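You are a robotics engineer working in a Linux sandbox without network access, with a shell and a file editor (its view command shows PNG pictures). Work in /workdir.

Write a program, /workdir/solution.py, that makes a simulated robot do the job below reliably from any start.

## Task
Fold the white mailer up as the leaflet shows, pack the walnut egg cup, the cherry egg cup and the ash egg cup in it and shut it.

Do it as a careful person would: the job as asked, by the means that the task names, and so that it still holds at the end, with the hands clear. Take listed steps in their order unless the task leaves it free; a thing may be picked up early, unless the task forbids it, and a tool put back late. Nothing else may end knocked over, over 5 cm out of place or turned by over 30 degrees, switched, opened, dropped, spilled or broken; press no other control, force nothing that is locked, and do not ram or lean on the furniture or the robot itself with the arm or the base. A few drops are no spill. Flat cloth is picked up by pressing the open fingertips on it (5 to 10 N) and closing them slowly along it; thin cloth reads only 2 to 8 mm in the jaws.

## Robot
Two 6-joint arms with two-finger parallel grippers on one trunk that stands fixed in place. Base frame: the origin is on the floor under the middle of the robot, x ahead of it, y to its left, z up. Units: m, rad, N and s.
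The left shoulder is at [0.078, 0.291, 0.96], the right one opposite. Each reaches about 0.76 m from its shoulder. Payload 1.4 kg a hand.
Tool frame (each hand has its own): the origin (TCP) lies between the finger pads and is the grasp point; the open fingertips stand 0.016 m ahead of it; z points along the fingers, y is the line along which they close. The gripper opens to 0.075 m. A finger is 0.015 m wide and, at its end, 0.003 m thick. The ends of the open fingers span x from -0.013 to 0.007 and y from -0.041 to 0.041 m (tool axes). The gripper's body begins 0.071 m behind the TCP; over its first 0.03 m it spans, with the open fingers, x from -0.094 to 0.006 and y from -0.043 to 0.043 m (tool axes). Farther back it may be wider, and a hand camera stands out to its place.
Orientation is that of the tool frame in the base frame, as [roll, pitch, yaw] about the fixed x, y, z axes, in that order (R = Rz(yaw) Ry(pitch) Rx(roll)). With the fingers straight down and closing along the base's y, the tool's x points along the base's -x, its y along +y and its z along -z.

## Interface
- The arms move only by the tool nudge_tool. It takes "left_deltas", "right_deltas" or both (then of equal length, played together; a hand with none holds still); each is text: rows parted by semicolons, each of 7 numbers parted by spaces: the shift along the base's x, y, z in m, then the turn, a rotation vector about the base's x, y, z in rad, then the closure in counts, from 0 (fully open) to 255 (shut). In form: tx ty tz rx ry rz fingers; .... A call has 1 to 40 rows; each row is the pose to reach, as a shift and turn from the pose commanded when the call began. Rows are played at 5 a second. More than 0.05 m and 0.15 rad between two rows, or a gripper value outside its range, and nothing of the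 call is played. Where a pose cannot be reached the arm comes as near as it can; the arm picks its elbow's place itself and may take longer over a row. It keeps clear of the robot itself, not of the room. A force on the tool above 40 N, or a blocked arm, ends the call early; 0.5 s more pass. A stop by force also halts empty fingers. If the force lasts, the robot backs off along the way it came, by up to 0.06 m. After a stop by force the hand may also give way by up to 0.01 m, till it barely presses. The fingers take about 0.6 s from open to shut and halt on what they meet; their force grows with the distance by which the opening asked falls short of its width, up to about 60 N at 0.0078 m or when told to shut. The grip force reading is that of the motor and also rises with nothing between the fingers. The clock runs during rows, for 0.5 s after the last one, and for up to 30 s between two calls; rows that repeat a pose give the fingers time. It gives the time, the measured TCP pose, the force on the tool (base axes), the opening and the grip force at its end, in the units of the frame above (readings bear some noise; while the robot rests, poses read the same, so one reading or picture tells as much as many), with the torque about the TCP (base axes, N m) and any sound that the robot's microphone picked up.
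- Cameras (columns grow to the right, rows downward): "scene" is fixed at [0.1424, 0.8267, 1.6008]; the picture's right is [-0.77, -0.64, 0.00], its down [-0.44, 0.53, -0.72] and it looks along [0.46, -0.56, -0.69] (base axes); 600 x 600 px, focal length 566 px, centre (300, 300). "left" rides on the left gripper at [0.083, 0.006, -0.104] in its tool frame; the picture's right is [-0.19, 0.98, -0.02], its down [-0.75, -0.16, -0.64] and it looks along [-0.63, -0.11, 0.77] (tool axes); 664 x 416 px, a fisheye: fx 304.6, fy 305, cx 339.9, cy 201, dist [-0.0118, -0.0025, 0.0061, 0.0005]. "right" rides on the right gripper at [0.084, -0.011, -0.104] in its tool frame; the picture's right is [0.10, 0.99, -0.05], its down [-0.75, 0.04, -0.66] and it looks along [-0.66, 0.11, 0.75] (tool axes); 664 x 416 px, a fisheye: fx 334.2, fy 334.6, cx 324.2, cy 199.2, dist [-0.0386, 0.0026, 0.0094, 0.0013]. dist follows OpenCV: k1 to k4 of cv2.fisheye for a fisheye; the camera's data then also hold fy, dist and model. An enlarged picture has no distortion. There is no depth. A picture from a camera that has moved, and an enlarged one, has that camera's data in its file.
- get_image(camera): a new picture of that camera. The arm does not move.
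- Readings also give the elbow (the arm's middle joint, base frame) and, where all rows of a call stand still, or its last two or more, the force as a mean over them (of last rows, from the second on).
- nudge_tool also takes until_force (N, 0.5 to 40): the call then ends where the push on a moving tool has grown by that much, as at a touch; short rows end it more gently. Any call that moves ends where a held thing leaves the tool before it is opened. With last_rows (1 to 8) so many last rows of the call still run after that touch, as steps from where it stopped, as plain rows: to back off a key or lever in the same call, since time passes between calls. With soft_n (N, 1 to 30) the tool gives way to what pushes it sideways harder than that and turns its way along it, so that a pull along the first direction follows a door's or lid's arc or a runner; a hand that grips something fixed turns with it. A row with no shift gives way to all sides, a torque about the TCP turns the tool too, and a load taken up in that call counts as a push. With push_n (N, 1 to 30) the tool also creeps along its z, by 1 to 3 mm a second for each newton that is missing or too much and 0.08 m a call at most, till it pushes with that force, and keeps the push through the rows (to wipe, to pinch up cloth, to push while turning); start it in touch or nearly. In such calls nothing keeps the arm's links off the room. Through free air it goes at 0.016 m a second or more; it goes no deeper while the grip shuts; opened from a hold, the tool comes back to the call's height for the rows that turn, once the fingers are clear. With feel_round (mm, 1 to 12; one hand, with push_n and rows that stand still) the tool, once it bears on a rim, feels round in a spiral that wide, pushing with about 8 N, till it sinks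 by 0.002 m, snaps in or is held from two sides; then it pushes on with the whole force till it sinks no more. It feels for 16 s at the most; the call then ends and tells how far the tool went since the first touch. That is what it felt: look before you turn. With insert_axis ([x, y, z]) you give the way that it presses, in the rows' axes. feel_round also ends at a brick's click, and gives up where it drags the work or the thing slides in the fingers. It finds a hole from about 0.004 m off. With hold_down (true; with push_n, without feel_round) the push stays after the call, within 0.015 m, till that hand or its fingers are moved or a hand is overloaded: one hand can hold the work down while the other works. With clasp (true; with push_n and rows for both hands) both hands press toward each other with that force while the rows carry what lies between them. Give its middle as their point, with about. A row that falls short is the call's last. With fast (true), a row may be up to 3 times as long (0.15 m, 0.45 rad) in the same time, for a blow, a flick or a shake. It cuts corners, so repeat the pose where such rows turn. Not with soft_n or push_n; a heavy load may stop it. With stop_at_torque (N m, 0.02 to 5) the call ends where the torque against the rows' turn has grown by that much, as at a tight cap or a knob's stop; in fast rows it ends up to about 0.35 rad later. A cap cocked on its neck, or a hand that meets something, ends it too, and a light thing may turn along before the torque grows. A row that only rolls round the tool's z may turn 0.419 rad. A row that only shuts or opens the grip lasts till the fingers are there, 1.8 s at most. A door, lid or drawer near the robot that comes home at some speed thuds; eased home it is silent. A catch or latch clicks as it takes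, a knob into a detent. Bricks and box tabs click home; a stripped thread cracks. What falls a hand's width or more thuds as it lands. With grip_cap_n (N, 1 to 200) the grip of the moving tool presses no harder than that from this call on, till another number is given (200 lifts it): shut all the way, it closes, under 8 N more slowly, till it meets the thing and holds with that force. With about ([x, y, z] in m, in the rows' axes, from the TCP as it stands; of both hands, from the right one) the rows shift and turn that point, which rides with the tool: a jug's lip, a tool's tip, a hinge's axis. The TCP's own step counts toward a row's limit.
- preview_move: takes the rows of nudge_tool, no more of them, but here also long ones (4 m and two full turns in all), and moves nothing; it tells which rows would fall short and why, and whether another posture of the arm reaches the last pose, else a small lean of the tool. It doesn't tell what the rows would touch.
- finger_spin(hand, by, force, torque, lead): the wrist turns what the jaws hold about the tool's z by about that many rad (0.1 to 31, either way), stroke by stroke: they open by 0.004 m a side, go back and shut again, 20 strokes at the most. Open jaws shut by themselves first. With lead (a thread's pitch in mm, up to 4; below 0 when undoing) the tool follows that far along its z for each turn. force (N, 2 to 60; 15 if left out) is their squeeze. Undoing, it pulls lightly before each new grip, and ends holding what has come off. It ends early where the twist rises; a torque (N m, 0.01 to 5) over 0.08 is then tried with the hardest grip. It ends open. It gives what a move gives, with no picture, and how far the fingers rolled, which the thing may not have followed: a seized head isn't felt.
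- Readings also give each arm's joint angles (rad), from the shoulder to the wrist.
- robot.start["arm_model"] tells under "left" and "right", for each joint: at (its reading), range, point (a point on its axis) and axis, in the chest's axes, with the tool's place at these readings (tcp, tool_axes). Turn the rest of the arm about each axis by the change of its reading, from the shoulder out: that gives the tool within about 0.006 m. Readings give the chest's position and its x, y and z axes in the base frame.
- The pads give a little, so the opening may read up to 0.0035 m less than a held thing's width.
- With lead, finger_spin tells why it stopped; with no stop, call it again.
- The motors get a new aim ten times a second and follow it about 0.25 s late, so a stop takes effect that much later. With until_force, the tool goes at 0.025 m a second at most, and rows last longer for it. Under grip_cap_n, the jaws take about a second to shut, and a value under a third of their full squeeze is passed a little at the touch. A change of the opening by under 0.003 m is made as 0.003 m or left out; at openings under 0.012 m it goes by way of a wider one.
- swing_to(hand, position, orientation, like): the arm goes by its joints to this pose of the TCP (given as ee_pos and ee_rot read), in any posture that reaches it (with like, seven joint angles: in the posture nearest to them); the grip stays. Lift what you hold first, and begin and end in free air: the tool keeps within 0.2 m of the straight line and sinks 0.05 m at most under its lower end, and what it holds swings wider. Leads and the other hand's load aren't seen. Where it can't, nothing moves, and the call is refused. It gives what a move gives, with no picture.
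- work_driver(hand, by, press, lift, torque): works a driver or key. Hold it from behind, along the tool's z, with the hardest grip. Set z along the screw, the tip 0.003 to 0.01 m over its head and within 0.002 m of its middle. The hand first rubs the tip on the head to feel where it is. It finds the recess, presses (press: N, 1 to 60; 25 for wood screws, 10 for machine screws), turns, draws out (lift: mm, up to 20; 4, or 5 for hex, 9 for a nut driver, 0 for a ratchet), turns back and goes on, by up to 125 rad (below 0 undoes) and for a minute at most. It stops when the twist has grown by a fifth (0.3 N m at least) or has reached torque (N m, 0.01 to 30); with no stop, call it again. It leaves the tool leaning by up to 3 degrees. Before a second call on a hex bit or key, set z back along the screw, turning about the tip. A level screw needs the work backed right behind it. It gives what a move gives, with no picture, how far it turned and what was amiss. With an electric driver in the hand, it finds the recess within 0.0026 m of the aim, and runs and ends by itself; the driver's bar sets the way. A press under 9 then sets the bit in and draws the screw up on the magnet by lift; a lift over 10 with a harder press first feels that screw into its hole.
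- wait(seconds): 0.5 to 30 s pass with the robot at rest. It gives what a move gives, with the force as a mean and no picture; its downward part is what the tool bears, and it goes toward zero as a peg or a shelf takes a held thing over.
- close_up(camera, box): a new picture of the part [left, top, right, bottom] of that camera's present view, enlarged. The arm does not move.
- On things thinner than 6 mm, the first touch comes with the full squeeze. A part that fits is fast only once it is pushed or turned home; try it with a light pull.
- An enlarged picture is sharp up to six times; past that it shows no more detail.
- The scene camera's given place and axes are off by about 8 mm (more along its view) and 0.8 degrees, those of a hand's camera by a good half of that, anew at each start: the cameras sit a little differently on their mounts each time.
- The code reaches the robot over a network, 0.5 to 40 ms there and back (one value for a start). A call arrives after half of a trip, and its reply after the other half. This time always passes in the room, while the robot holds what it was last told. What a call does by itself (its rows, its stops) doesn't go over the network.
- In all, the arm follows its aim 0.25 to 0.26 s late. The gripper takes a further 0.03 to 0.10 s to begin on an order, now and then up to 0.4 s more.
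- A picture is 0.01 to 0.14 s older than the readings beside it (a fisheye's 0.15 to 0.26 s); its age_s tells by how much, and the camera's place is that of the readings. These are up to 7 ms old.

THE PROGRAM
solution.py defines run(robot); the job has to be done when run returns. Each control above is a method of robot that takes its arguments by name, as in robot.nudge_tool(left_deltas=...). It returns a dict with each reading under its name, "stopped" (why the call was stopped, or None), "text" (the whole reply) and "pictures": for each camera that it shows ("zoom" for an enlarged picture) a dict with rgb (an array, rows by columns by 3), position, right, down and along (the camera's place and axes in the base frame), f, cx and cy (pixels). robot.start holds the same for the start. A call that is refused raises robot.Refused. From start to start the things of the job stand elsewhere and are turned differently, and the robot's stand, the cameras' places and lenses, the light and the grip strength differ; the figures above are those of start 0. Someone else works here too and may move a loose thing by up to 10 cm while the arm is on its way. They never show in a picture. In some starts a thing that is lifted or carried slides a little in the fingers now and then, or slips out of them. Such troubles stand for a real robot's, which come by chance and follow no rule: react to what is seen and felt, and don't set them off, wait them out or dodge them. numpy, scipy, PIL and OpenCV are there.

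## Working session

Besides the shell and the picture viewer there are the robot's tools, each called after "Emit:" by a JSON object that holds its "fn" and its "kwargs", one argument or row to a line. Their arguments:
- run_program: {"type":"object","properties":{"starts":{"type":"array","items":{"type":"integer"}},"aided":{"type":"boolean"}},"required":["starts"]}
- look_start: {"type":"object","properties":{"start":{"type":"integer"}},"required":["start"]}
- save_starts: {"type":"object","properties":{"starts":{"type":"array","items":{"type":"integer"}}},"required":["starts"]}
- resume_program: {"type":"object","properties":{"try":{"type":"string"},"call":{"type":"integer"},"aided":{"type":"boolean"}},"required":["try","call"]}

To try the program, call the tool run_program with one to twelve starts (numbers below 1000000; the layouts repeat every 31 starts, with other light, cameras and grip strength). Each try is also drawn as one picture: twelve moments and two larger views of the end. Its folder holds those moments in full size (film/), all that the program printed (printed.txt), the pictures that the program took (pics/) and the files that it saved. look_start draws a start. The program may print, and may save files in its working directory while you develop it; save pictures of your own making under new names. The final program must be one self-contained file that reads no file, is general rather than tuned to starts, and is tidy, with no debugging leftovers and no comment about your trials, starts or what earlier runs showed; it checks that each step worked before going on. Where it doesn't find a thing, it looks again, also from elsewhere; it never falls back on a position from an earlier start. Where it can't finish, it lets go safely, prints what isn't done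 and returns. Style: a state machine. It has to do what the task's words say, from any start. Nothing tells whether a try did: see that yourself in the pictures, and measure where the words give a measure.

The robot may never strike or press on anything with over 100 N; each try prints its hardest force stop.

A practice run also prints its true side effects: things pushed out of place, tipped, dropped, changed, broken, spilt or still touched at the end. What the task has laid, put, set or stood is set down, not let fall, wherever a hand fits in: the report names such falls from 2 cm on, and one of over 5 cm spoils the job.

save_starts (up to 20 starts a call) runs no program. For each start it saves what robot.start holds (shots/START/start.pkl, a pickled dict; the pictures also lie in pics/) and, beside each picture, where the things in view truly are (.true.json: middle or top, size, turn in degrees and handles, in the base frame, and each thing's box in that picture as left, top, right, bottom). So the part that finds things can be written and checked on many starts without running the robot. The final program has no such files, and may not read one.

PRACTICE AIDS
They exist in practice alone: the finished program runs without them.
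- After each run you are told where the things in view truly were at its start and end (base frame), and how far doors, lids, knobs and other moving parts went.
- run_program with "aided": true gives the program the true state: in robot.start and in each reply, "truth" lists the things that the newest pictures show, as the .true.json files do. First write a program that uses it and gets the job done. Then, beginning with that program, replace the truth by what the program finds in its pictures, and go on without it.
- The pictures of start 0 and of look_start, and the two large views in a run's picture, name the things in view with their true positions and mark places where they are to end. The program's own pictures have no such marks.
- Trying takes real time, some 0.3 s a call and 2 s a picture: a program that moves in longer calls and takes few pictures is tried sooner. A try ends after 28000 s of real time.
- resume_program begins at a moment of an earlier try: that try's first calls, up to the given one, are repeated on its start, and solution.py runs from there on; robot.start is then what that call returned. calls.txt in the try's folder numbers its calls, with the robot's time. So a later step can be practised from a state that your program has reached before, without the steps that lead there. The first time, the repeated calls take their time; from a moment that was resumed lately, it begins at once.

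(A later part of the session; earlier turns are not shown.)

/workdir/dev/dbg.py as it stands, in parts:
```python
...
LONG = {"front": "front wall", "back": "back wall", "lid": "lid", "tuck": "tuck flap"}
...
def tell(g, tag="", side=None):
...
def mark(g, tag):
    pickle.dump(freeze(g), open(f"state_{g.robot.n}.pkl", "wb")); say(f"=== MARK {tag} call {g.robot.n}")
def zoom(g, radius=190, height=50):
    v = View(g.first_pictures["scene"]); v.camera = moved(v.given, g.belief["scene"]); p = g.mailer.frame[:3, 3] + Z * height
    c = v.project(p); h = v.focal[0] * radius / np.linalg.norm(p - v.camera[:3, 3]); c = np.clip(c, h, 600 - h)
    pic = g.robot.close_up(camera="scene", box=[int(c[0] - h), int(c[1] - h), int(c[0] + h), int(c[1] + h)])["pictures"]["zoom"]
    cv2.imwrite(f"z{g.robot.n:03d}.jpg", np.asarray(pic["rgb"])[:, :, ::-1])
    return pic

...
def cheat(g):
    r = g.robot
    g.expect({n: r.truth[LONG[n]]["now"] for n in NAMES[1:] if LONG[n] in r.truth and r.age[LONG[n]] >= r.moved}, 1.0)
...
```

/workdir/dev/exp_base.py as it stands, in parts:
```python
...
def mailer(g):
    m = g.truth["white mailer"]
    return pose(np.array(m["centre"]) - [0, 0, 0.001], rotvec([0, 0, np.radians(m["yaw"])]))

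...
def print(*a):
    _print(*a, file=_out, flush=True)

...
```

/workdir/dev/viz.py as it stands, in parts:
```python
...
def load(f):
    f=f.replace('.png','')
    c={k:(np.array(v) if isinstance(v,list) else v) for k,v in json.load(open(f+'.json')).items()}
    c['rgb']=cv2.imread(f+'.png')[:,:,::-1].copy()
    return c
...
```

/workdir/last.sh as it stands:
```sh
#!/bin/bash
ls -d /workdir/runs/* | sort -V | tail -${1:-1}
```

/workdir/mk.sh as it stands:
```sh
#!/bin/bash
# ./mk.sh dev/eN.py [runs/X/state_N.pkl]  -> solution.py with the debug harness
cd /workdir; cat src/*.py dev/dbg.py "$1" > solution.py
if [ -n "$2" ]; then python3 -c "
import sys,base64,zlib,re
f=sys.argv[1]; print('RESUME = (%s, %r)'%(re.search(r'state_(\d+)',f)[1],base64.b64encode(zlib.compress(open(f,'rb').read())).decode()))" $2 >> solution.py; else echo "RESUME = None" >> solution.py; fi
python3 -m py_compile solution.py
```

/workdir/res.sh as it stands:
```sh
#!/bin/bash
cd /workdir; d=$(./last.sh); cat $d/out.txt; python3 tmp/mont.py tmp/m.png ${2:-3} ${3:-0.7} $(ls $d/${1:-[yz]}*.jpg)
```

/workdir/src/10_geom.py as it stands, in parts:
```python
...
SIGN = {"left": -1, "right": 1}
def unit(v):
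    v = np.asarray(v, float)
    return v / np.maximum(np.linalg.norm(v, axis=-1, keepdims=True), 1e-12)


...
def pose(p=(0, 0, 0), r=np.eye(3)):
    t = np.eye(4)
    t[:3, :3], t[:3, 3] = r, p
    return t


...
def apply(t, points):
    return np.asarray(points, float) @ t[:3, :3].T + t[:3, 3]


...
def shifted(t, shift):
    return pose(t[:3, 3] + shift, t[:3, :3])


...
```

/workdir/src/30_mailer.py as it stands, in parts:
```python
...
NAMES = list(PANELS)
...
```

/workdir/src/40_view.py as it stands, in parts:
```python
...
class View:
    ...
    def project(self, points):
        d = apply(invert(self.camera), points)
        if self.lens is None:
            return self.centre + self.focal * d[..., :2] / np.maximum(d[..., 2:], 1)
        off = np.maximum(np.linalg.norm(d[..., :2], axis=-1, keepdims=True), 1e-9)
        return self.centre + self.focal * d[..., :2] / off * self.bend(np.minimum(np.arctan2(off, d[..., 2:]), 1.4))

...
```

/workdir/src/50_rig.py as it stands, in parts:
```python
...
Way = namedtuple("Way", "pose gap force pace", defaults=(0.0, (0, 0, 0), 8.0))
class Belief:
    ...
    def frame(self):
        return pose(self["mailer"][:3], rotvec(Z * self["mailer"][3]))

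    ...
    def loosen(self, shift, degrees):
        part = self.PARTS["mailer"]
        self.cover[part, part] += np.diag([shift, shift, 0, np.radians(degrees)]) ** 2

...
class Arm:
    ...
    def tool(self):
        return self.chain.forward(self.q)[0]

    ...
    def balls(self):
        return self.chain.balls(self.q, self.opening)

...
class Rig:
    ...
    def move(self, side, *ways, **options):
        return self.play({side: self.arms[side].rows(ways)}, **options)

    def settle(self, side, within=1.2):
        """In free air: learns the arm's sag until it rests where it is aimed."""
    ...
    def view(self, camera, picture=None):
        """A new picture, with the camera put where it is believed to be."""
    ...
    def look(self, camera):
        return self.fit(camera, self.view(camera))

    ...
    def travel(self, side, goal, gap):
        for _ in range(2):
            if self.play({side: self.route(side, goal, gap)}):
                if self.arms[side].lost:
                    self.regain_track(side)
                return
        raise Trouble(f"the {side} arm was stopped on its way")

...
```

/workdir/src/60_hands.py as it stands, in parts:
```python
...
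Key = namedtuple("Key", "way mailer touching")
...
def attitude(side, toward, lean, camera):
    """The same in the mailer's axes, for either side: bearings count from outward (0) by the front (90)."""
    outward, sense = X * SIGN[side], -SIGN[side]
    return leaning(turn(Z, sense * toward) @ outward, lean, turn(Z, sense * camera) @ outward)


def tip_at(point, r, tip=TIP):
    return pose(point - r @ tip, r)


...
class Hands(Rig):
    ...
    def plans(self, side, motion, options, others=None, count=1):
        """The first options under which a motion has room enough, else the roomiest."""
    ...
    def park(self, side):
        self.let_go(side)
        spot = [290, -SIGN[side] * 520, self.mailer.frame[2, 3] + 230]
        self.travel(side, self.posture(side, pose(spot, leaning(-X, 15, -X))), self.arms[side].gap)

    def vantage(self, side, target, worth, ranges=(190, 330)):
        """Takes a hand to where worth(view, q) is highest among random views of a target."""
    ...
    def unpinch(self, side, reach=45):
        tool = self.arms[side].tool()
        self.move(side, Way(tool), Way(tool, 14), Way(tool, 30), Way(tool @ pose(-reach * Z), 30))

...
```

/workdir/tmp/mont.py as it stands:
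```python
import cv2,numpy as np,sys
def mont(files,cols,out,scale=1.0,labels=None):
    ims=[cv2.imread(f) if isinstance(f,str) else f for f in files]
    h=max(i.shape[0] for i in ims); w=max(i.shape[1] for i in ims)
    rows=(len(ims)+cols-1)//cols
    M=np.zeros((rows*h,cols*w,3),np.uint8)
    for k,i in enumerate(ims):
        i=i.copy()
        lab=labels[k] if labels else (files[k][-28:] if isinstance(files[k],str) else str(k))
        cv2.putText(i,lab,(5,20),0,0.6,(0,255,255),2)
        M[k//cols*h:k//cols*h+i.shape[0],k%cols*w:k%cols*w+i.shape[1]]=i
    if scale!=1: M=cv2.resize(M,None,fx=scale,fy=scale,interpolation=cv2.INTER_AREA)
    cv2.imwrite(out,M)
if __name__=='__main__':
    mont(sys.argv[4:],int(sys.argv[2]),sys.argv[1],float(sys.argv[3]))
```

Emit:
{"fn": "resume_program", "kwargs": {
  "try": "036_start13",
  "call": 235,
  "aided": true
}}

```text
start 13: the program ran to its end; ended at 706 s after 14 calls; force stops 0; side effects: order box left back ear is still touched; order box right inner is still touched; picture: runs/037_start13/film.png
truly, at the start (base frame, m): white mailer middle [0.41, 0.018, 0.746], turned -72.0 degrees; walnut egg cup middle [0.436, -0.306, 0.768], turned -77.0 degrees; white mailer inside top [0.414, 0.019, 0.747], turned -72.0 degrees; cherry egg cup middle [0.31, -0.228, 0.768], turned -109.0 degrees; ash egg cup middle [0.39, -0.217, 0.768], turned -77.0 degrees; white mailer front wall middle [0.329, -0.008, 0.746], turned to 0.0 degrees (shut 90.0, open 0.0); white mailer left front ear middle [0.295, 0.101, 0.746], turned to -0.0 degrees (shut 90.0, open 0.0); white mailer left outer wall middle [0.374, 0.13, 0.746], turned to 0.0 degrees (shut 90.0, open 0.0); white mailer left wall top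 middle [0.365, 0.158, 0.746], turned to 0.0 degrees (shut 90.0, open 0.0); white mailer right front ear middle [0.365, -0.116, 0.746], turned to -0.0 degrees (shut 90.0, open 0.0); white mailer left inner wall middle [0.356, 0.186, 0.746], turned to 0.0 degrees (shut 90.0, open 0.0); white mailer right inner wall middle [0.464, -0.15, 0.746], turned to 0.0 degrees (shut 90.0, open 0.0); white mailer right wall top middle [0.455, -0.122, 0.746], turned to 0.0 degrees (shut 90.0, open 0.0); white mailer right outer wall middle [0.446, -0.094, 0.746], turned to 0.0 degrees (shut 90.0, open 0.0); white mailer back wall middle [0.491, 0.044, 0.746], turned to -0.0 degrees (shut 90.0, open 0.0); white mailer left back ear middle [0.455, 0.152, 0.746], turned to 0.0 degrees (shut 90.0, open 0.0)
truly, at the end (base frame, m): white mailer middle [0.391, 0.107, 0.746], turned -92.0 degrees; walnut egg cup middle [0.436, -0.306, 0.768], turned -77.0 degrees; white mailer inside top [0.395, 0.107, 0.747], turned -92.0 degrees; cherry egg cup middle [0.31, -0.228, 0.768], turned -109.0 degrees; ash egg cup middle [0.39, -0.217, 0.768], turned -77.0 degrees; white mailer right outer wall middle [0.387, 0.016, 0.774], turned to 89.1 degrees (shut 90.0, open 0.0); white mailer right inner wall middle [0.387, 0.025, 0.776], turned to 94.3 degrees (shut 90.0, open 0.0); white mailer left back ear middle [0.427, 0.193, 0.772], turned to 91.6 degrees (shut 90.0, open 0.0); white mailer right wall top middle [0.387, 0.017, 0.801], turned to 74.3 degrees (shut 90.0, open 0.0); white mailer right back ear middle [0.42, 0.017, 0.772], turned to 89.5 degrees (shut 90.0, open 0.0); white mailer right front ear middle [0.353, 0.019, 0.773], turned to 89.6 degrees (shut 90.0, open 0.0); white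 mailer left front ear middle [0.36, 0.196, 0.773], turned to 91.5 degrees (shut 90.0, open 0.0); white mailer left outer wall middle [0.395, 0.225, 0.747], turned to 0.7 degrees (shut 90.0, open 0.0); white mailer left wall top middle [0.396, 0.254, 0.747], turned to 1.3 degrees (shut 90.0, open 0.0); white mailer left lid wing middle [0.475, 0.206, 0.856], turned to -4.6 degrees (shut 90.0, open 0.0); white mailer back wall middle [0.449, 0.104, 0.773], turned to 90.5 degrees (shut 90.0, open 0.0)
truly, parts that move: white mailer front wall turns from 90 (shut) to 0 (open) degrees: 0 at the start, 0 to 88.5 on the way, 87.6 at the end; white mailer left front ear turns from 90 (shut) to 0 (open) degrees: -0 at the start, -0 to 91.8 on the way, 91.5 at the end; white mailer left outer wall turns from 90 (shut) to 0 (open) degrees: 0 at the start, 0 to 9.8 on the way, 0.7 at the end; white mailer left wall top turns from 90 (shut) to 0 (open) degrees: 0 at the start, 0 to 1.3 on the way, 1.3 at the end; white mailer right front ear turns from 90 (shut) to 0 (open) degrees: -0 at the start, -0 to 91.5 on the way, 89.6 at the end; white mailer left inner wall turns from 90 (shut) to 0 (open) degrees: 0 at the start, 0 to 1.1 on the way, 1.1 at the end; white mailer right inner wall turns from 90 (shut) to 0 (open) degrees: 0 at the start, 0 to 108.4 on the way, 94.3 at the end; white mailer right wall top turns from 90 (shut) to 0 (open) degrees: 0 at the start, 0 to 103.5 on the way, 74.3 at the end
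```

```bash
cd /workdir && ./res.sh '[yz]' 3 0.6 | cut -c1-200
```

```text
[236]  r tip=[110.8  -1.1  84.1] aim=[109.8   0.6  85.8] F=[ 2. -1.  0.] o=48 box=[392 102 747],-91,0  ro=89 rt=6 ri=5
[237]  r tip=[85.5 -2.1 68.7] aim=[83.5  0.6 71.8] F=[ 2. -3.  3.] o=52 box=[390 103 747],-92,0  rt=40 ri=14
[238]  r tip=[76.5 -1.4 41.4] aim=[72.4  0.6 45.3] F=[ 1. -2.  3.] o=55 box=[390 103 747],-92,0  back=90 rt=87 ri=12
[239]  r tip=[75.   1.4 28.5] aim=[76.9  0.6 26.3] F=[ 1. -2.  2.] o=36 box=[390 104 746],-92,0  rt=104 ri=28
[240]  r tip=[80.1 -1.  16.7] aim=[81.5  0.6 20.1] F=[ 1. -1.  1.] o=23 box=[390 106 746],-93,0  lbe=92 rfe=90 rbe=90 rt=100 ri=59
[241]  r tip=[80.6  0.2 16.8] aim=[83.   0.6 16.1] F=[ 0. -0.  5.] o=19 box=[390 106 746],-93,0  rt=98 ri=65
[243] eased r tip=[80.1 -0.6 17.2] aim=[80.6  0.2 16.8] F=[ 2. -2.  1.] o=19 box=[390 106 746],-93,0 
[244] shut r tip=[84.4  0.9 17.8] aim=[80.6  0.2 16.8] F=[ 2. -1.  2.] o=6 box=[391 107 746],-92,0  rt=72 ri=108
[246] lift r tip=[84.6  1.1 17.8] aim=[80.6  0.2 16.8] F=[ 2. -2.  0.] o=6 box=[391 107 746],-92,0 
[247] press r tip=[84.6  1.1 17.8] aim=[80.6  0.2 16.8] F=[-0.  1.  5.] o=6 box=[391 107 746],-92,0 
[248] open r tip=[84.2  3.  18.2] aim=[84.6  1.1 17.8] F=[ 0. -1.  0.] o=22 box=[391 107 746],-92,0  rt=74 ri=94
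=== MARK x call 249
=== MARK end call 249
```

```bash
cd /workdir && cat > dev/x4.py <<'EOF'
CHEAT = True
def experiment(g):
    side, other = "right", "left"; s = SIGN[side]; a = g.arms[side]
    t = shifted(a.tool(), 8 * Z)
    def T(tag): tell(g, tag + f" o={a.opening:.1f} grip={g.robot.last[side + '_grasp_force']} " + " ".join(f"{g.robot.truth[LONG[side + n]]['now']:.1f}" for n in (" outer", " top", " inner")), side)
    g.move(side, Way(t, 22)); T("up")
    g.move(side, Way(t, 0)); T("shut"); mark(g, "shut")
    g.move(side, Way(t, 6)); T("6")
    g.move(side, Way(t, 6, -4 * Z)); T("6 down 4")
    g.move(side, Way(t, 6, -8 * Z)); T("6 down 8")
    t = a.tool(); g.move(side, Way(t, 6), Way(t, 10)); T("10")
    g.move(side, Way(t, 24)); T("24"); mark(g, "x")
EOF
./mk.sh dev/x4.py runs/037_start13/state_249.pkl
```

```text
(no output)
```

Emit:
{"fn": "resume_program", "kwargs": {
  "try": "037_start13",
  "call": 249,
  "aided": true
}}

```text
start 13: the program ran to its end; ended at 714 s after 7 calls; force stops 0; side effects: order box left back ear is still touched; picture: runs/038_start13/film.png
truly, at the start (base frame, m): white mailer middle [0.41, 0.018, 0.746], turned -72.0 degrees; walnut egg cup middle [0.436, -0.306, 0.768], turned -77.0 degrees; white mailer inside top [0.414, 0.019, 0.747], turned -72.0 degrees; cherry egg cup middle [0.31, -0.228, 0.768], turned -109.0 degrees; ash egg cup middle [0.39, -0.217, 0.768], turned -77.0 degrees; white mailer front wall middle [0.329, -0.008, 0.746], turned to 0.0 degrees (shut 90.0, open 0.0); white mailer left front ear middle [0.295, 0.101, 0.746], turned to -0.0 degrees (shut 90.0, open 0.0); white mailer left outer wall middle [0.374, 0.13, 0.746], turned to 0.0 degrees (shut 90.0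, open 0.0); white mailer left wall top middle [0.365, 0.158, 0.746], turned to 0.0 degrees (shut 90.0, open 0.0); white mailer right front ear middle [0.365, -0.116, 0.746], turned to -0.0 degrees (shut 90.0, open 0.0); white mailer left inner wall middle [0.356, 0.186, 0.746], turned to 0.0 degrees (shut 90.0, open 0.0); white mailer right inner wall middle [0.464, -0.15, 0.746], turned to 0.0 degrees (shut 90.0, open 0.0); white mailer right wall top middle [0.455, -0.122, 0.746], turned to 0.0 degrees (shut 90.0, open 0.0); white mailer right outer wall middle [0.446, -0.094, 0.746], turned to 0.0 degrees (shut 90.0, open 0.0); white mailer back wall middle [0.491, 0.044, 0.746], turned to -0.0 degrees (shut 90.0, open 0.0); white mailer left back ear middle [0.455, 0.152, 0.746], turned to 0.0 degrees (shut 90.0, open 0.0)
truly, at the end (base frame, m): white mailer middle [0.391, 0.107, 0.746], turned -92.0 degrees; walnut egg cup middle [0.436, -0.306, 0.768], turned -77.0 degrees; white mailer inside top [0.395, 0.107, 0.747], turned -92.0 degrees; cherry egg cup middle [0.31, -0.228, 0.768], turned -109.0 degrees; ash egg cup middle [0.39, -0.217, 0.768], turned -77.0 degrees; white mailer right inner wall middle [0.387, 0.022, 0.775], turned to 103.5 degrees (shut 90.0, open 0.0); white mailer right outer wall middle [0.387, 0.016, 0.774], turned to 89.5 degrees (shut 90.0, open 0.0); white mailer right wall top middle [0.387, 0.019, 0.801], turned to 73.6 degrees (shut 90.0, open 0.0); white mailer left back ear middle [0.427, 0.194, 0.772], turned to 91.9 degrees (shut 90.0, open 0.0); white mailer right back ear middle [0.42, 0.018, 0.772], turned to 89.5 degrees (shut 90.0, open 0.0); white mailer right front ear middle [0.353, 0.02, 0.773], turned to 89.5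 degrees (shut 90.0, open 0.0); white mailer left front ear middle [0.36, 0.196, 0.773], turned to 91.5 degrees (shut 90.0, open 0.0); white mailer left outer wall middle [0.395, 0.225, 0.747], turned to 0.7 degrees (shut 90.0, open 0.0); white mailer left wall top middle [0.397, 0.255, 0.747], turned to 1.3 degrees (shut 90.0, open 0.0); white mailer left lid wing middle [0.475, 0.207, 0.856], turned to -4.6 degrees (shut 90.0, open 0.0); white mailer back wall middle [0.449, 0.105, 0.773], turned to 90.8 degrees (shut 90.0, open 0.0)
truly, parts that move: white mailer front wall turns from 90 (shut) to 0 (open) degrees: 0 at the start, 0 to 0 on the way, 0 at the end; white mailer left front ear turns from 90 (shut) to 0 (open) degrees: -0 at the start, -0 to 91.6 on the way, 91.5 at the end; white mailer left outer wall turns from 90 (shut) to 0 (open) degrees: 0 at the start, 0 to 1.2 on the way, 0.7 at the end; white mailer left wall top turns from 90 (shut) to 0 (open) degrees: 0 at the start, 0 to 1.3 on the way, 1.3 at the end; white mailer right front ear turns from 90 (shut) to 0 (open) degrees: -0 at the start, -0 to 91.5 on the way, 89.5 at the end; white mailer left inner wall turns from 90 (shut) to 0 (open) degrees: 0 at the start, 0 to 1.1 on the way, 1.1 at the end; white mailer right inner wall turns from 90 (shut) to 0 (open) degrees: 0 at the start, 0 to 108.6 on the way, 103.5 at the end; white mailer right wall top turns from 90 (shut) to 0 (open) degrees: 0 at the start, 0 to 103.5 on the way, 73.6 at the end
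```

```bash
cd /workdir && cat $(./last.sh)/out.txt | cut -c1-200
```

```text
[250] up o=21.7 grip=0.1 89.0 74.6 92.4 r tip=[84.3  3.4 22.2] aim=[84.3  3.  26.2] F=[-1.  0. -0.] o=22 box=[391 107 746],-92,0  ri=92
[251] shut o=5.3 grip=55.8 90.1 71.6 108.6 r tip=[84.8  3.5 23.2] aim=[84.3  3.  26.2] F=[ 1.  1. -0.] o=5 box=[391 107 746],-92,0  rt=72 ri=109
=== MARK shut call 251
[252] 6 o=6.5 grip=6.5 89.9 72.7 107.6 r tip=[85.2  3.5 23.6] aim=[84.3  3.  26.2] F=[0. 0. 0.] o=6 box=[391 108 746],-92,0 
[253] 6 down 4 o=6.5 grip=6.5 89.8 72.9 107.3 r tip=[85.   3.8 23.5] aim=[84.3  3.  26.2] F=[-1.  1.  3.] o=6 box=[391 108 746],-92,0  ri=107
[254] 6 down 8 o=6.5 grip=6.7 89.8 73.3 107.0 r tip=[86.2  3.5 22.5] aim=[84.3  3.  26.2] F=[-0. -1.  5.] o=6 box=[391 108 746],-92,0 
[255] 10 o=10.3 grip=0.6 89.6 74.4 102.8 r tip=[85.7  4.4 23.9] aim=[86.2  3.5 22.5] F=[ 1. -1. -0.] o=10 box=[391 107 746],-92,0  rt=74 ri=103
[256] 24 o=24.3 grip=0.0 89.5 73.6 103.5 r tip=[85.6  5.3 24. ] aim=[86.2  3.5 22.5] F=[ 1. -3. -0.] o=24 box=[391 107 746],-92,0 
=== MARK x call 256
=== MARK end call 256
```

```bash
cd /workdir && cat > dev/x4.py <<'EOF'
CHEAT = True
def experiment(g):
    side, other = "right", "left"; s = SIGN[side]; a = g.arms[side]
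    def T(tag): tell(g, tag + " " + " ".join(f"{g.robot.truth[LONG[side + n]]['now']:.1f}" for n in (" outer", " top", " inner")), side)
    g.move(side, Way(a.tool() @ pose(-70 * Z), 24)); T("out"); cheat(g)
    g.belief.loosen(4, 2); g.look(side)
    t = g.mailer.frame @ tip_at([s * 88, -10, 57], attitude(side, 90, 20, 10))
    g.move(side, Way(shifted(t, 25 * Z))); g.settle(side); g.look(side)
    t = g.mailer.frame @ tip_at([s * 88, -10, 57], attitude(side, 90, 20, 10))
    g.move(side, Way(t))
    for f in (3, 6, 10, 15, 20, 27):
        g.move(side, Way(t, 0, -f * Z)); T(f"{f} N")
    g.move(side, Way(t), Way(shifted(t, 40 * Z))); T("off"); zoom(g, 130); mark(g, "x")
EOF
./mk.sh dev/x4.py runs/038_start13/state_256.pkl; python3 dev/dry.py
```

```text
24)); T("out"); cheat(g)
                                                     ~^^^^^^^
  File "/workdir/solution.py", line 1320, in T
    def T(tag): tell(g, tag + " " + " ".join(f"{g.robot.truth[LONG[side + n]]['now']:.1f}" for n in (" outer", " top", " inner")), side)
                                    ~~~~~~~~^^^^^^^^^^^^^^^^^^^^^^^^^^^^^^^^^^^^^^^^^^^^^^^^^^^^^^^^^^^^^^^^^^^^^^^^^^^^^^^^^^^^^
  File "/workdir/solution.py", line 1320, in <genexpr>
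    def T(tag): tell(g, tag + " " + " ".join(f"{g.robot.truth[LONG[side + n]]['now']:.1f}" for n in (" outer", " top", " inner")), side)
                                                ~~~~~~~~~~~~~^^^^^^^^^^^^^^^^
KeyError: 'right outer wall'

=== MARK end call 257
```

Emit:
{"fn": "resume_program", "kwargs": {
  "try": "038_start13",
  "call": 256,
  "aided": true
}}

```text
start 13: the program ran to its end; ended at 727 s after 13 calls; force stops 0; side effects: order box left back ear is still touched; picture: runs/039_start13/film.png
truly, at the start (base frame, m): white mailer middle [0.41, 0.018, 0.746], turned -72.0 degrees; walnut egg cup middle [0.436, -0.306, 0.768], turned -77.0 degrees; white mailer inside top [0.414, 0.019, 0.747], turned -72.0 degrees; cherry egg cup middle [0.31, -0.228, 0.768], turned -109.0 degrees; ash egg cup middle [0.39, -0.217, 0.768], turned -77.0 degrees; white mailer front wall middle [0.329, -0.008, 0.746], turned to 0.0 degrees (shut 90.0, open 0.0); white mailer left front ear middle [0.295, 0.101, 0.746], turned to -0.0 degrees (shut 90.0, open 0.0); white mailer left outer wall middle [0.374, 0.13, 0.746], turned to 0.0 degrees (shut 90.0, open 0.0); white mailer left wall top middle [0.365, 0.158, 0.746], turned to 0.0 degrees (shut 90.0, open 0.0); white mailer right front ear middle [0.365, -0.116, 0.746], turned to -0.0 degrees (shut 90.0, open 0.0); white mailer left inner wall middle [0.356, 0.186, 0.746], turned to 0.0 degrees (shut 90.0, open 0.0); white mailer right inner wall middle [0.464, -0.15, 0.746], turned to 0.0 degrees (shut 90.0, open 0.0); white mailer right wall top middle [0.455, -0.122, 0.746], turned to 0.0 degrees (shut 90.0, open 0.0); white mailer right outer wall middle [0.446, -0.094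, 0.746], turned to 0.0 degrees (shut 90.0, open 0.0); white mailer back wall middle [0.491, 0.044, 0.746], turned to -0.0 degrees (shut 90.0, open 0.0); white mailer left back ear middle [0.455, 0.152, 0.746], turned to 0.0 degrees (shut 90.0, open 0.0)
truly, at the end (base frame, m): white mailer middle [0.391, 0.107, 0.746], turned -92.0 degrees; walnut egg cup middle [0.436, -0.306, 0.768], turned -77.0 degrees; white mailer inside top [0.395, 0.107, 0.747], turned -92.0 degrees; cherry egg cup middle [0.31, -0.228, 0.768], turned -109.0 degrees; ash egg cup middle [0.39, -0.217, 0.768], turned -77.0 degrees; white mailer left back ear middle [0.427, 0.194, 0.771], turned to 91.9 degrees (shut 90.0, open 0.0); white mailer right wall top middle [0.387, 0.019, 0.801], turned to 73.6 degrees (shut 90.0, open 0.0); white mailer left front ear middle [0.36, 0.196, 0.773], turned to 91.5 degrees (shut 90.0, open 0.0); white mailer left outer wall middle [0.395, 0.225, 0.747], turned to 0.7 degrees (shut 90.0, open 0.0); white mailer right inner wall middle [0.387, 0.022, 0.775], turned to 103.5 degrees (shut 90.0, open 0.0); white mailer right outer wall middle [0.387, 0.016, 0.774], turned to 89.6 degrees (shut 90.0, open 0.0); white mailer right front ear middle [0.353, 0.02, 0.773], turned to 89.5 degrees (shut 90.0, open 0.0); white mailer left wall top middle [0.397, 0.255, 0.747], turned to 1.3 degrees (shut 90.0, open 0.0); white mailer left lid wing middle [0.474, 0.207, 0.856], turned to -4.6 degrees (shut 90.0, open 0.0); white mailer right lid wing middle [0.464, 0.002, 0.857], turned to 1.0 degrees (shut 90.0, open 0.0); white mailer back wall middle [0.449, 0.105, 0.773], turned to 90.9 degrees (shut 90.0, open 0.0)
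truly, parts that move: white mailer front wall turns from 90 (shut) to 0 (open) degrees: 0 at the start, 0 to 0 on the way, 0 at the end; white mailer left front ear turns from 90 (shut) to 0 (open) degrees: -0 at the start, -0 to 91.5 on the way, 91.5 at the end; white mailer left outer wall turns from 90 (shut) to 0 (open) degrees: 0 at the start, 0 to 0.7 on the way, 0.7 at the end; white mailer left wall top turns from 90 (shut) to 0 (open) degrees: 0 at the start, 0 to 1.3 on the way, 1.3 at the end; white mailer right front ear turns from 90 (shut) to 0 (open) degrees: -0 at the start, -0 to 89.7 on the way, 89.5 at the end; white mailer left inner wall turns from 90 (shut) to 0 (open) degrees: 0 at the start, 0 to 1.1 on the way, 1.1 at the end; white mailer right inner wall turns from 90 (shut) to 0 (open) degrees: 0 at the start, 0 to 108.6 on the way, 103.5 at the end; white mailer right wall top turns from 90 (shut) to 0 (open) degrees: 0 at the start, 0 to 74.6 on the way, 73.6 at the end
```

```bash
cd /workdir && cat $(./last.sh)/out.txt | cut -c1-200
```

```text
[257] out 89.5 73.6 103.5 r tip=[ 85.7 -19.   87.9] aim=[ 84.7 -18.4  89.8] F=[-1.  0. -0.] o=24 box=[391 107 746],-92,0 
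[258] look r 0.68x352 0.3s box=[391 107 746],-92,0 est=[385.9 107.5 742.1],-91.1  lbe=92/92 lt=1/2 ro=90/90 rt=74/74 ri=104/104
   !! 259 right hand out of reach, approached as far as the arm can: row 14 (row 14: the arm would meet the other arm; short by 0.002 m and 0.122 rad)
[260] look r 0.78x226 0.3s box=[391 107 746],-92,0 est=[385.1 107.8 742.1],-91.2  rfe=90/89
   !! 261 right hand out of reach, approached as far as the arm can: row 1 (row 1: the arm would meet the other arm; short by 0.011 m and 0.07 rad)
   !! 262 right hand out of reach, approached as far as the arm can: row 1 (row 1: the arm would meet the other arm; short by 0.011 m and 0.052 rad)
[262] 3 N 89.5 73.6 103.5 r tip=[88.6 -9.3 81.6] aim=[88.6 -9.3 81.6] F=[-2.  1.  0.] o=0 box=[391 107 746],-92,0 
   !! 263 right hand out of reach, approached as far as the arm can: row 1 (row 1: the arm would meet the other arm; short by 0.011 m and 0.052 rad)
[263] 6 N 89.6 73.6 103.5 r tip=[88.6 -9.3 81.6] aim=[88.6 -9.3 81.6] F=[-1. -0.  0.] o=0 box=[391 107 746],-92,0 
   !! 264 right hand out of reach, approached as far as the arm can: row 1 (row 1: the arm would meet the other arm; short by 0.012 m and 0.052 rad)
[264] 10 N 89.6 73.6 103.5 r tip=[88.6 -9.3 81.6] aim=[88.6 -9.3 81.6] F=[-0.  1.  0.] o=0 box=[391 107 746],-92,0 
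   !! 265 right hand out of reach, approached as far as the arm can: row 1 (row 1: the arm would meet the other arm; short by 0.013 m and 0.052 rad)
[265] 15 N 89.6 73.6 103.5 r tip=[88.6 -9.3 81.6] aim=[88.6 -9.3 81.6] F=[-0.  0.  0.] o=0 box=[391 107 746],-92,0 
   !! 266 right hand out of reach, approached as far as the arm can: row 1 (row 1: the arm would meet the other arm; short by 0.013 m and 0.052 rad)
[266] 20 N 89.6 73.6 103.5 r tip=[88.6 -9.3 81.6] aim=[88.6 -9.3 81.6] F=[-0. -0. -1.] o=0 box=[391 107 746],-92,0 
   !! 267 right hand out of reach, approached as far as the arm can: row 1 (row 1: the arm would meet the other arm; short by 0.012 m and 0.035 rad)
[267] 27 N 89.6 73.6 103.5 r tip=[88.6 -9.3 81.6] aim=[88.6 -9.3 81.6] F=[-1.  0.  0.] o=0 box=[391 107 746],-92,0 
   !! 268 right hand out of reach, approached as far as the arm can: row 1 (row 1: the arm would meet the other arm; short by 0.003 m and 0.035 rad)
[268] off 89.6 73.6 103.5 r tip=[88.6 -9.3 81.6] aim=[88.6 -9.3 81.6] F=[-0.  0. -0.] o=0 box=[391 107 746],-92,0 
=== MARK x call 269
=== MARK end call 269
```

```bash
cd /workdir && cat > dev/x4.py <<'EOF'
CHEAT = True
def experiment(g):
    side, other = "right", "left"; s = SIGN[side]; a = g.arms[side]
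    def T(tag): tell(g, tag + " " + " ".join(f"{g.robot.truth.get(LONG[n], dict(now=0))['now']:.1f}" for n in (side + " outer", side + " top", side + " inner", "back", "front")), side)
    g.move(side, Way(a.tool() @ pose(-70 * Z), 24)); T("out"); cheat(g)
    g.belief.loosen(4, 2); g.look(side)
    def mo(*o):
        t = g.mailer.frame @ tip_at([s * 88, -10, 58], attitude(side, *o))
        return [Key(Way(p), g.mailer, NAMES) for p in (shifted(t, 40 * Z), t)]
    p = g.plans(side, mo, [(t, l, c) for t, l in ((90, 20), (90, 35), (60, 25), (30, 25), (0, 20)) for c in (0, 180, 30, 150)], g.arms[other].balls())[0]
    g.travel(side, p.q, 0); g.settle(side); g.look(side)
    t = mo(*p.option)[1].way.pose
    g.move(side, Way(t))
    for f in (3, 6, 10, 15, 20, 27):
        g.move(side, Way(t, 0, -f * Z)); T(f"{f} N")
    g.move(side, Way(t), Way(shifted(t, 40 * Z))); T("off"); g.unpinch(other); g.robot.wait(seconds=10); T("free"); g.park(other); zoom(g, 130); mark(g, "x")
EOF
./mk.sh dev/x4.py runs/038_start13/state_256.pkl; python3 dev/dry.py
```

```text
     plan r [(54, (90, 20, 150))] 0.0s
=== MARK x call 271
=== MARK end call 271
```

Emit:
{"fn": "resume_program", "kwargs": {
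  "try": "038_start13",
  "call": 256,
  "aided": true
}}

```text
start 13: the program ran to its end; ended at 753 s after 16 calls; force stops 0; side effects: none; picture: runs/040_start13/film.png
truly, at the start (base frame, m): white mailer middle [0.41, 0.018, 0.746], turned -72.0 degrees; walnut egg cup middle [0.436, -0.306, 0.768], turned -77.0 degrees; white mailer inside top [0.414, 0.019, 0.747], turned -72.0 degrees; cherry egg cup middle [0.31, -0.228, 0.768], turned -109.0 degrees; ash egg cup middle [0.39, -0.217, 0.768], turned -77.0 degrees; white mailer front wall middle [0.329, -0.008, 0.746], turned to 0.0 degrees (shut 90.0, open 0.0); white mailer left front ear middle [0.295, 0.101, 0.746], turned to -0.0 degrees (shut 90.0, open 0.0); white mailer left outer wall middle [0.374, 0.13, 0.746], turned to 0.0 degrees (shut 90.0, open 0.0); white mailer left wall top middle [0.365, 0.158, 0.746], turned to 0.0 degrees (shut 90.0, open 0.0); white mailer right front ear middle [0.365, -0.116, 0.746], turned to -0.0 degrees (shut 90.0, open 0.0); white mailer left inner wall middle [0.356, 0.186, 0.746], turned to 0.0 degrees (shut 90.0, open 0.0); white mailer right inner wall middle [0.464, -0.15, 0.746], turned to 0.0 degrees (shut 90.0, open 0.0); white mailer right wall top middle [0.455, -0.122, 0.746], turned to 0.0 degrees (shut 90.0, open 0.0); white mailer right outer wall middle [0.446, -0.094, 0.746], turned to 0.0 degrees (shut 90.0, open 0.0); white mailer back wall middle [0.491, 0.044, 0.746], turned to -0.0 degrees (shut 90.0, open 0.0); white mailer left back ear middle [0.455, 0.152, 0.746], turned to 0.0 degrees (shut 90.0, open 0.0)
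truly, at the end (base frame, m): white mailer middle [0.392, 0.107, 0.746], turned -93.0 degrees; walnut egg cup middle [0.436, -0.306, 0.768], turned -77.0 degrees; white mailer inside top [0.396, 0.107, 0.747], turned -93.0 degrees; cherry egg cup middle [0.31, -0.228, 0.768], turned -109.0 degrees; ash egg cup middle [0.39, -0.217, 0.768], turned -77.0 degrees; white mailer right wall top middle [0.387, 0.019, 0.801], turned to 73.5 degrees (shut 90.0, open 0.0); white mailer right inner wall middle [0.388, 0.023, 0.775], turned to 103.4 degrees (shut 90.0, open 0.0); white mailer right outer wall middle [0.387, 0.017, 0.774], turned to 89.5 degrees (shut 90.0, open 0.0); white mailer right front ear middle [0.354, 0.021, 0.773], turned to 89.5 degrees (shut 90.0, open 0.0); white mailer right lid wing middle [0.464, 0.001, 0.857], turned to 1.0 degrees (shut 90.0, open 0.0); white mailer lid middle [0.469, 0.104, 0.854], turned to -21.1 degrees (shut 90.0, open 0.0); white mailer front wall middle [0.332, 0.11, 0.773], turned to 87.4 degrees (shut 90.0, open 0.0); white mailer back wall middle [0.45, 0.104, 0.773], turned to 91.3 degrees (shut 90.0, open 0.0); white mailer tuck flap middle [0.496, 0.102, 0.931], turned to 0.7 degrees (shut 90.0, open 0.0); white mailer left front ear middle [0.363, 0.197, 0.773], turned to 91.5 degrees (shut 90.0, open 0.0); white mailer left back ear middle [0.429, 0.193, 0.771], turned to 92.4 degrees (shut 90.0, open 0.0)
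truly, parts that move: white mailer front wall turns from 90 (shut) to 0 (open) degrees: 0 at the start, 0 to 87.4 on the way, 87.4 at the end; white mailer left front ear turns from 90 (shut) to 0 (open) degrees: -0 at the start, -0 to 91.5 on the way, 91.5 at the end; white mailer left outer wall turns from 90 (shut) to 0 (open) degrees: 0 at the start, 0 to 0.7 on the way, 0.7 at the end; white mailer left wall top turns from 90 (shut) to 0 (open) degrees: 0 at the start, 0 to 1.3 on the way, 1.2 at the end; white mailer right front ear turns from 90 (shut) to 0 (open) degrees: -0 at the start, -0 to 89.5 on the way, 89.5 at the end; white mailer left inner wall turns from 90 (shut) to 0 (open) degrees: 0 at the start, 0 to 1.1 on the way, 1.1 at the end; white mailer right inner wall turns from 90 (shut) to 0 (open) degrees: 0 at the start, 0 to 103.5 on the way, 103.4 at the end; white mailer right wall top turns from 90 (shut) to 0 (open) degrees: 0 at the start, 0 to 75 on the way, 73.5 at the end
```

```bash
cd /workdir && cat $(./last.sh)/out.txt | cut -c1-200
```

```text
[257] out 89.5 73.6 103.5 90.8 0.0 r tip=[ 85.7 -19.   87.9] aim=[ 84.7 -18.4  89.8] F=[-1.  0. -0.] o=24 box=[391 107 746],-92,0 
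[258] look r 0.67x354 0.3s box=[391 107 746],-92,0 est=[385.9 107.6 742.1],-91.0  lbe=92/92 lt=1/2 ro=90/90 rt=74/74 ri=104/104
     plan r [(48, (90, 20, 150))] 0.0s
[260] look r 0.77x226 0.3s box=[391 107 746],-92,0 est=[386.9 107.4 742.1],-91.3  back=91/92 rfe=90/89
[262] 3 N 89.6 73.9 103.2 90.9 0.0 r tip=[ 89.5 -11.2  59.1] aim=[ 88. -10.  58.] F=[0. 1. 6.] o=0 box=[391 107 746],-92,0 
[263] 6 N 89.6 74.1 103.0 90.9 0.0 r tip=[ 89.5 -11.2  59.1] aim=[ 88. -10.  58.] F=[ 0. -0.  9.] o=0 box=[391 107 746],-92,0 
[264] 10 N 89.5 74.3 102.7 90.9 0.0 r tip=[ 90.5 -12.2  57.5] aim=[ 88. -10.  58.] F=[ 1. -2. 11.] o=0 box=[391 107 746],-92,0 
[265] 15 N 89.5 74.6 102.4 90.9 0.0 r tip=[ 91.7 -12.9  57.1] aim=[ 88. -10.  58.] F=[ 3. -1. 17.] o=0 box=[391 107 746],-92,0  ri=102
[266] 20 N 89.5 74.8 102.2 90.9 0.0 r tip=[ 91.  -14.6  56.5] aim=[ 88. -10.  58.] F=[ 2. -2. 21.] o=0 box=[391 107 746],-92,0 
[267] 27 N 89.5 75.0 102.1 90.9 0.0 r tip=[ 96.4 -16.9  48.9] aim=[ 88. -10.  58.] F=[ 1. -1. 26.] o=0 box=[391 107 746],-92,0 
[268] off 89.5 73.6 103.3 90.9 0.0 r tip=[87.5 -9.9 96.4] aim=[ 88. -10.  98.] F=[ 1. -0. -1.] o=0 box=[391 107 746],-92,0 
[270] free 89.5 73.5 103.4 90.9 87.4 r tip=[87.5 -9.9 96.4] aim=[ 88. -10.  98.] F=[-0. -1. -0.] o=0 box=[392 107 746],-93,0 
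=== MARK x call 272
=== MARK end call 272
```

```bash
cd /workdir && cat >> dev/dbg.py <<'EOF'
def closeup(g, side, point, radius, name):
    v = g.view(side); p = apply(g.mailer.frame, point); c = v.project(p); h = v.focal[0] * radius / np.linalg.norm(p - v.camera[:3, 3])
    pic = g.robot.close_up(camera=side, box=[int(c[0] - 1.6 * h), int(c[1] - h), int(c[0] + 1.6 * h), int(c[1] + h)])["pictures"]["zoom"]
    cv2.imwrite(name + ".jpg", np.asarray(pic["rgb"])[:, :, ::-1], [cv2.IMWRITE_JPEG_QUALITY, 95])
EOF
cat > dev/x4.py <<'EOF'
CHEAT = True
def experiment(g):
    g.park("right")
    for i, want in enumerate(([-1, 0, 1], [-.35, .7, 1])):
        p = apply(g.mailer.frame, [86, -30, 2]); d = g.mailer.frame[:3, :3] @ unit(want)
        g.vantage("left", p, lambda v, q: unit(v.camera[:3, 3] - p) @ d, (150, 220)); g.look("left")
        closeup(g, "left", [86, -30, 5], 22, f"y{i}")
EOF
./mk.sh dev/x4.py runs/040_start13/state_272.pkl; python3 dev/dry.py
```

```text
=== MARK end call 281
```

Emit:
{"fn": "resume_program", "kwargs": {
  "try": "040_start13",
  "call": 272,
  "aided": true
}}

```text
start 13: the program ran to its end; ended at 776 s after 9 calls; force stops 0; side effects: none; picture: runs/041_start13/film.png
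truly, at the start (base frame, m): white mailer middle [0.41, 0.018, 0.746], turned -72.0 degrees; walnut egg cup middle [0.436, -0.306, 0.768], turned -77.0 degrees; white mailer inside top [0.414, 0.019, 0.747], turned -72.0 degrees; cherry egg cup middle [0.31, -0.228, 0.768], turned -109.0 degrees; ash egg cup middle [0.39, -0.217, 0.768], turned -77.0 degrees; white mailer front wall middle [0.329, -0.008, 0.746], turned to 0.0 degrees (shut 90.0, open 0.0); white mailer left front ear middle [0.295, 0.101, 0.746], turned to -0.0 degrees (shut 90.0, open 0.0); white mailer left outer wall middle [0.374, 0.13, 0.746], turned to 0.0 degrees (shut 90.0, open 0.0); white mailer left wall top middle [0.365, 0.158, 0.746], turned to 0.0 degrees (shut 90.0, open 0.0); white mailer right front ear middle [0.365, -0.116, 0.746], turned to -0.0 degrees (shut 90.0, open 0.0); white mailer left inner wall middle [0.356, 0.186, 0.746], turned to 0.0 degrees (shut 90.0, open 0.0); white mailer right inner wall middle [0.464, -0.15, 0.746], turned to 0.0 degrees (shut 90.0, open 0.0); white mailer right wall top middle [0.455, -0.122, 0.746], turned to 0.0 degrees (shut 90.0, open 0.0); white mailer right outer wall middle [0.446, -0.094, 0.746], turned to 0.0 degrees (shut 90.0, open 0.0); white mailer back wall middle [0.491, 0.044, 0.746], turned to -0.0 degrees (shut 90.0, open 0.0); white mailer left back ear middle [0.455, 0.152, 0.746], turned to 0.0 degrees (shut 90.0, open 0.0)
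truly, at the end (base frame, m): white mailer middle [0.392, 0.107, 0.746], turned -93.0 degrees; walnut egg cup middle [0.436, -0.306, 0.768], turned -77.0 degrees; white mailer inside top [0.396, 0.107, 0.747], turned -93.0 degrees; cherry egg cup middle [0.31, -0.228, 0.768], turned -109.0 degrees; ash egg cup middle [0.39, -0.217, 0.768], turned -77.0 degrees; white mailer right wall top middle [0.387, 0.019, 0.801], turned to 73.5 degrees (shut 90.0, open 0.0); white mailer right inner wall middle [0.388, 0.023, 0.775], turned to 103.4 degrees (shut 90.0, open 0.0); white mailer right outer wall middle [0.387, 0.017, 0.774], turned to 89.5 degrees (shut 90.0, open 0.0); white mailer right front ear middle [0.354, 0.021, 0.773], turned to 89.5 degrees (shut 90.0, open 0.0); white mailer right lid wing middle [0.464, 0.001, 0.857], turned to 1.0 degrees (shut 90.0, open 0.0); white mailer front wall middle [0.332, 0.11, 0.773], turned to 87.4 degrees (shut 90.0, open 0.0); white mailer lid middle [0.469, 0.104, 0.854], turned to -21.1 degrees (shut 90.0, open 0.0); white mailer back wall middle [0.45, 0.104, 0.773], turned to 91.3 degrees (shut 90.0, open 0.0); white mailer tuck flap middle [0.496, 0.102, 0.931], turned to 0.7 degrees (shut 90.0, open 0.0); white mailer left front ear middle [0.363, 0.197, 0.773], turned to 91.5 degrees (shut 90.0, open 0.0); white mailer left back ear middle [0.429, 0.193, 0.771], turned to 92.4 degrees (shut 90.0, open 0.0)
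truly, parts that move: white mailer front wall turns from 90 (shut) to 0 (open) degrees: 0 at the start, 0 to 87.4 on the way, 87.4 at the end; white mailer left front ear turns from 90 (shut) to 0 (open) degrees: -0 at the start, -0 to 91.5 on the way, 91.5 at the end; white mailer left outer wall turns from 90 (shut) to 0 (open) degrees: 0 at the start, 0 to 0.7 on the way, 0.7 at the end; white mailer left wall top turns from 90 (shut) to 0 (open) degrees: 0 at the start, 0 to 1.3 on the way, 1.2 at the end; white mailer right front ear turns from 90 (shut) to 0 (open) degrees: -0 at the start, -0 to 89.5 on the way, 89.5 at the end; white mailer left inner wall turns from 90 (shut) to 0 (open) degrees: 0 at the start, 0 to 1.1 on the way, 1.1 at the end; white mailer right inner wall turns from 90 (shut) to 0 (open) degrees: 0 at the start, 0 to 103.5 on the way, 103.4 at the end; white mailer right wall top turns from 90 (shut) to 0 (open) degrees: 0 at the start, 0 to 75 on the way, 73.5 at the end
```

```bash
cd /workdir && ./res.sh y 2 1 | cut -c1-200
```

```text
[275] look l 0.81x138 0.4s box=[392 107 746],-93,0 est=[386.5 110.2 742.9],-91.6  lid=-21/-22 rbe=90/90
[279] look l FAILED 0.3s box=[392 107 746],-93,0 est=[386.5 110.2 742.9],-91.6 
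=== MARK end call 281
```

View /workdir/tmp/m.png

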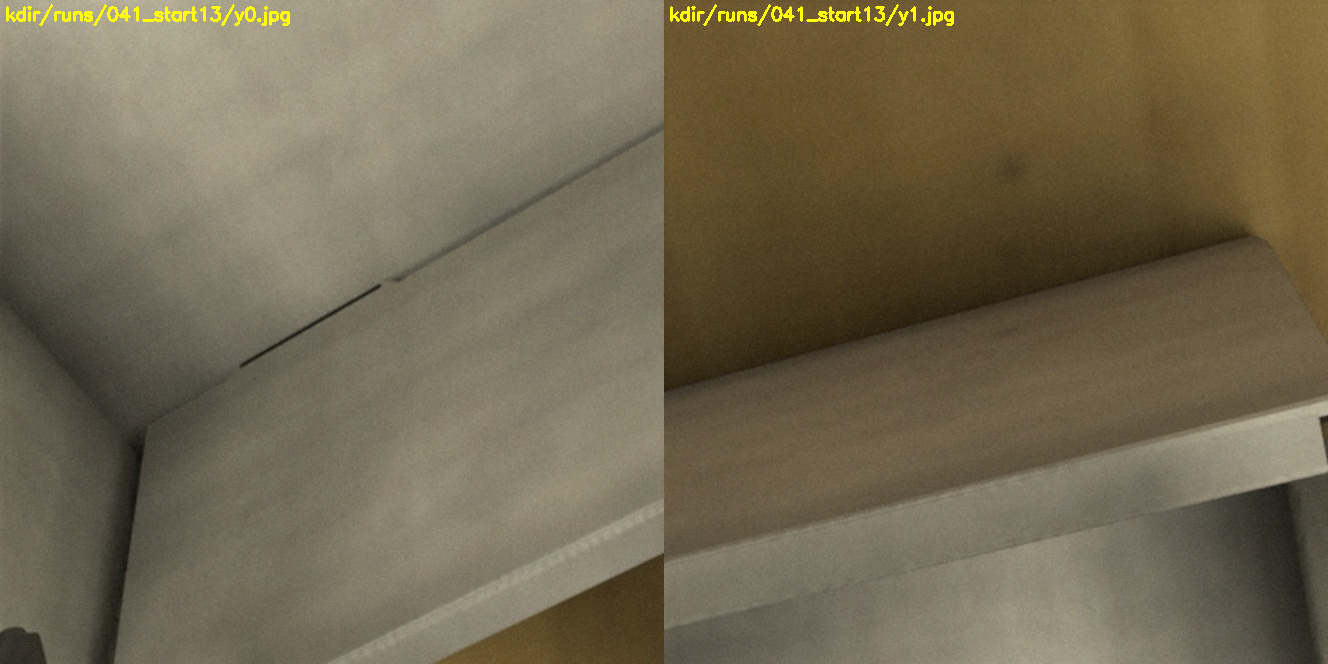

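```bash
cd /workdir && cat tmp/texts.py; python3 tmp/texts.py runs/038_start13 | tail; tail -5 runs/038_start13/calls.txt | cut -c1-300; ls runs/038_start13 runs/041_start13/pics | head -30; python3 -c "
import pickle; d=pickle.load(open('shots/13/start.pkl','rb')); print(list(d))"; ls tmp | tr '\n' ' '
```

```text
import pickle,sys,glob,re
seen=set()
for run in sys.argv[1:]:
    L=pickle.load(open(f'{run}/log.pkl','rb'))
    for k,e in enumerate(L):
        r=e[1]
        for l in r['text'].split('\n'):
            if re.match(r'(t:|left_|right_|chest|left joints|right joints)',l): continue
            key=re.sub(r'[-0-9.]+','',l)
            if key not in seen: seen.add(key); print(run[-11:],k,e[0],l[:400])
        for kk in r:
            if kk not in seen: seen.add(kk); print('KEY',kk) if k>0 else None
252 709.6 s nudge_tool
253 710.6 s nudge_tool
254 711.5 s nudge_tool
255 713.6 s nudge_tool
256 714.3 s nudge_tool
runs/038_start13:
calls.txt
film
film.png
out.txt
pics
printed.txt
solution.py
state_251.pkl
state_256.pkl

runs/041_start13/pics:
333_zoom.json
333_zoom.png
336_left.json
336_left.png
337_left.json
337_left.png
338_zoom.json
338_zoom.png
340_left.json
340_left.png
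341_left.json
341_left.png
342_zoom.json
342_zoom.png
['stopped', 'text', 't', 'left_ee_pos', 'left_ee_rot', 'left_contact_force', 'left_ft_torque', 'left_opening', 'left_grasp_force', 'left_joint angles', 'left_elbow', 'right_ee_pos', 'right_ee_rot', 'right_contact_force', 'right_ft_torque', 'right_opening', 'right_grasp_force', 'right_joint angles', 'right_elbow', 'chest position', 'chest axes', 'pictures', 'arm_model']
a.py avg.npy b.py cal.pkl cal1.py cal2.py cal3.py cal4.py cal5.py cal6.py cal7.py chk_balls.py fitk.py lag.py m.png mont.py s2.py s3.py search.py state_24.pkl texts.py tips.py tips2.py top.py Traceback (most recent call last):
  File "/workdir/tmp/texts.py", line 4, in <module>
    L=pickle.load(open(f'{run}/log.pkl','rb'))
                  ~~~~^^^^^^^^^^^^^^^^^^^^^^^
FileNotFoundError: [Errno 2] No such file or directory: 'runs/038_start13/log.pkl'
```

```bash
cd /workdir && ls runs/002*/pics runs/003*/pics | head -40; python3 - <<'EOF'
import cv2
a=cv2.imread('/workdir/runs/041_start13/pics/338_zoom.png'); print(a.shape)
b=cv2.resize(a[200:460,120:520],None,fx=2,fy=2,interpolation=cv2.INTER_CUBIC)
c=cv2.imread('/workdir/runs/041_start13/pics/337_left.png')
import numpy as np
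m=np.zeros((520,800+664,3),np.uint8); m[:,:800]=cv2.convertScaleAbs(b,alpha=1.5); m[:416,800:]=c; cv2.imwrite('/workdir/tmp/m.png',m)
EOF
```

```text
runs/002_start0/pics:
000_left.json
000_left.png
000_right.json
000_right.png
000_scene.json
000_scene.png
002_scene.json
002_scene.png
003_zoom.json
003_zoom.png
004_zoom.json
004_zoom.png
005_zoom.json
005_zoom.png
006_zoom.json
006_zoom.png
007_zoom.json
007_zoom.png
008_zoom.json
008_zoom.png
009_left.json
009_left.png

runs/003_start0/pics:
000_left.json
000_left.png
000_right.json
000_right.png
000_scene.json
000_scene.png
008_left.json
008_left.png
022_left.json
022_left.png
023_zoom.json
023_zoom.png
(664, 664, 3)
```

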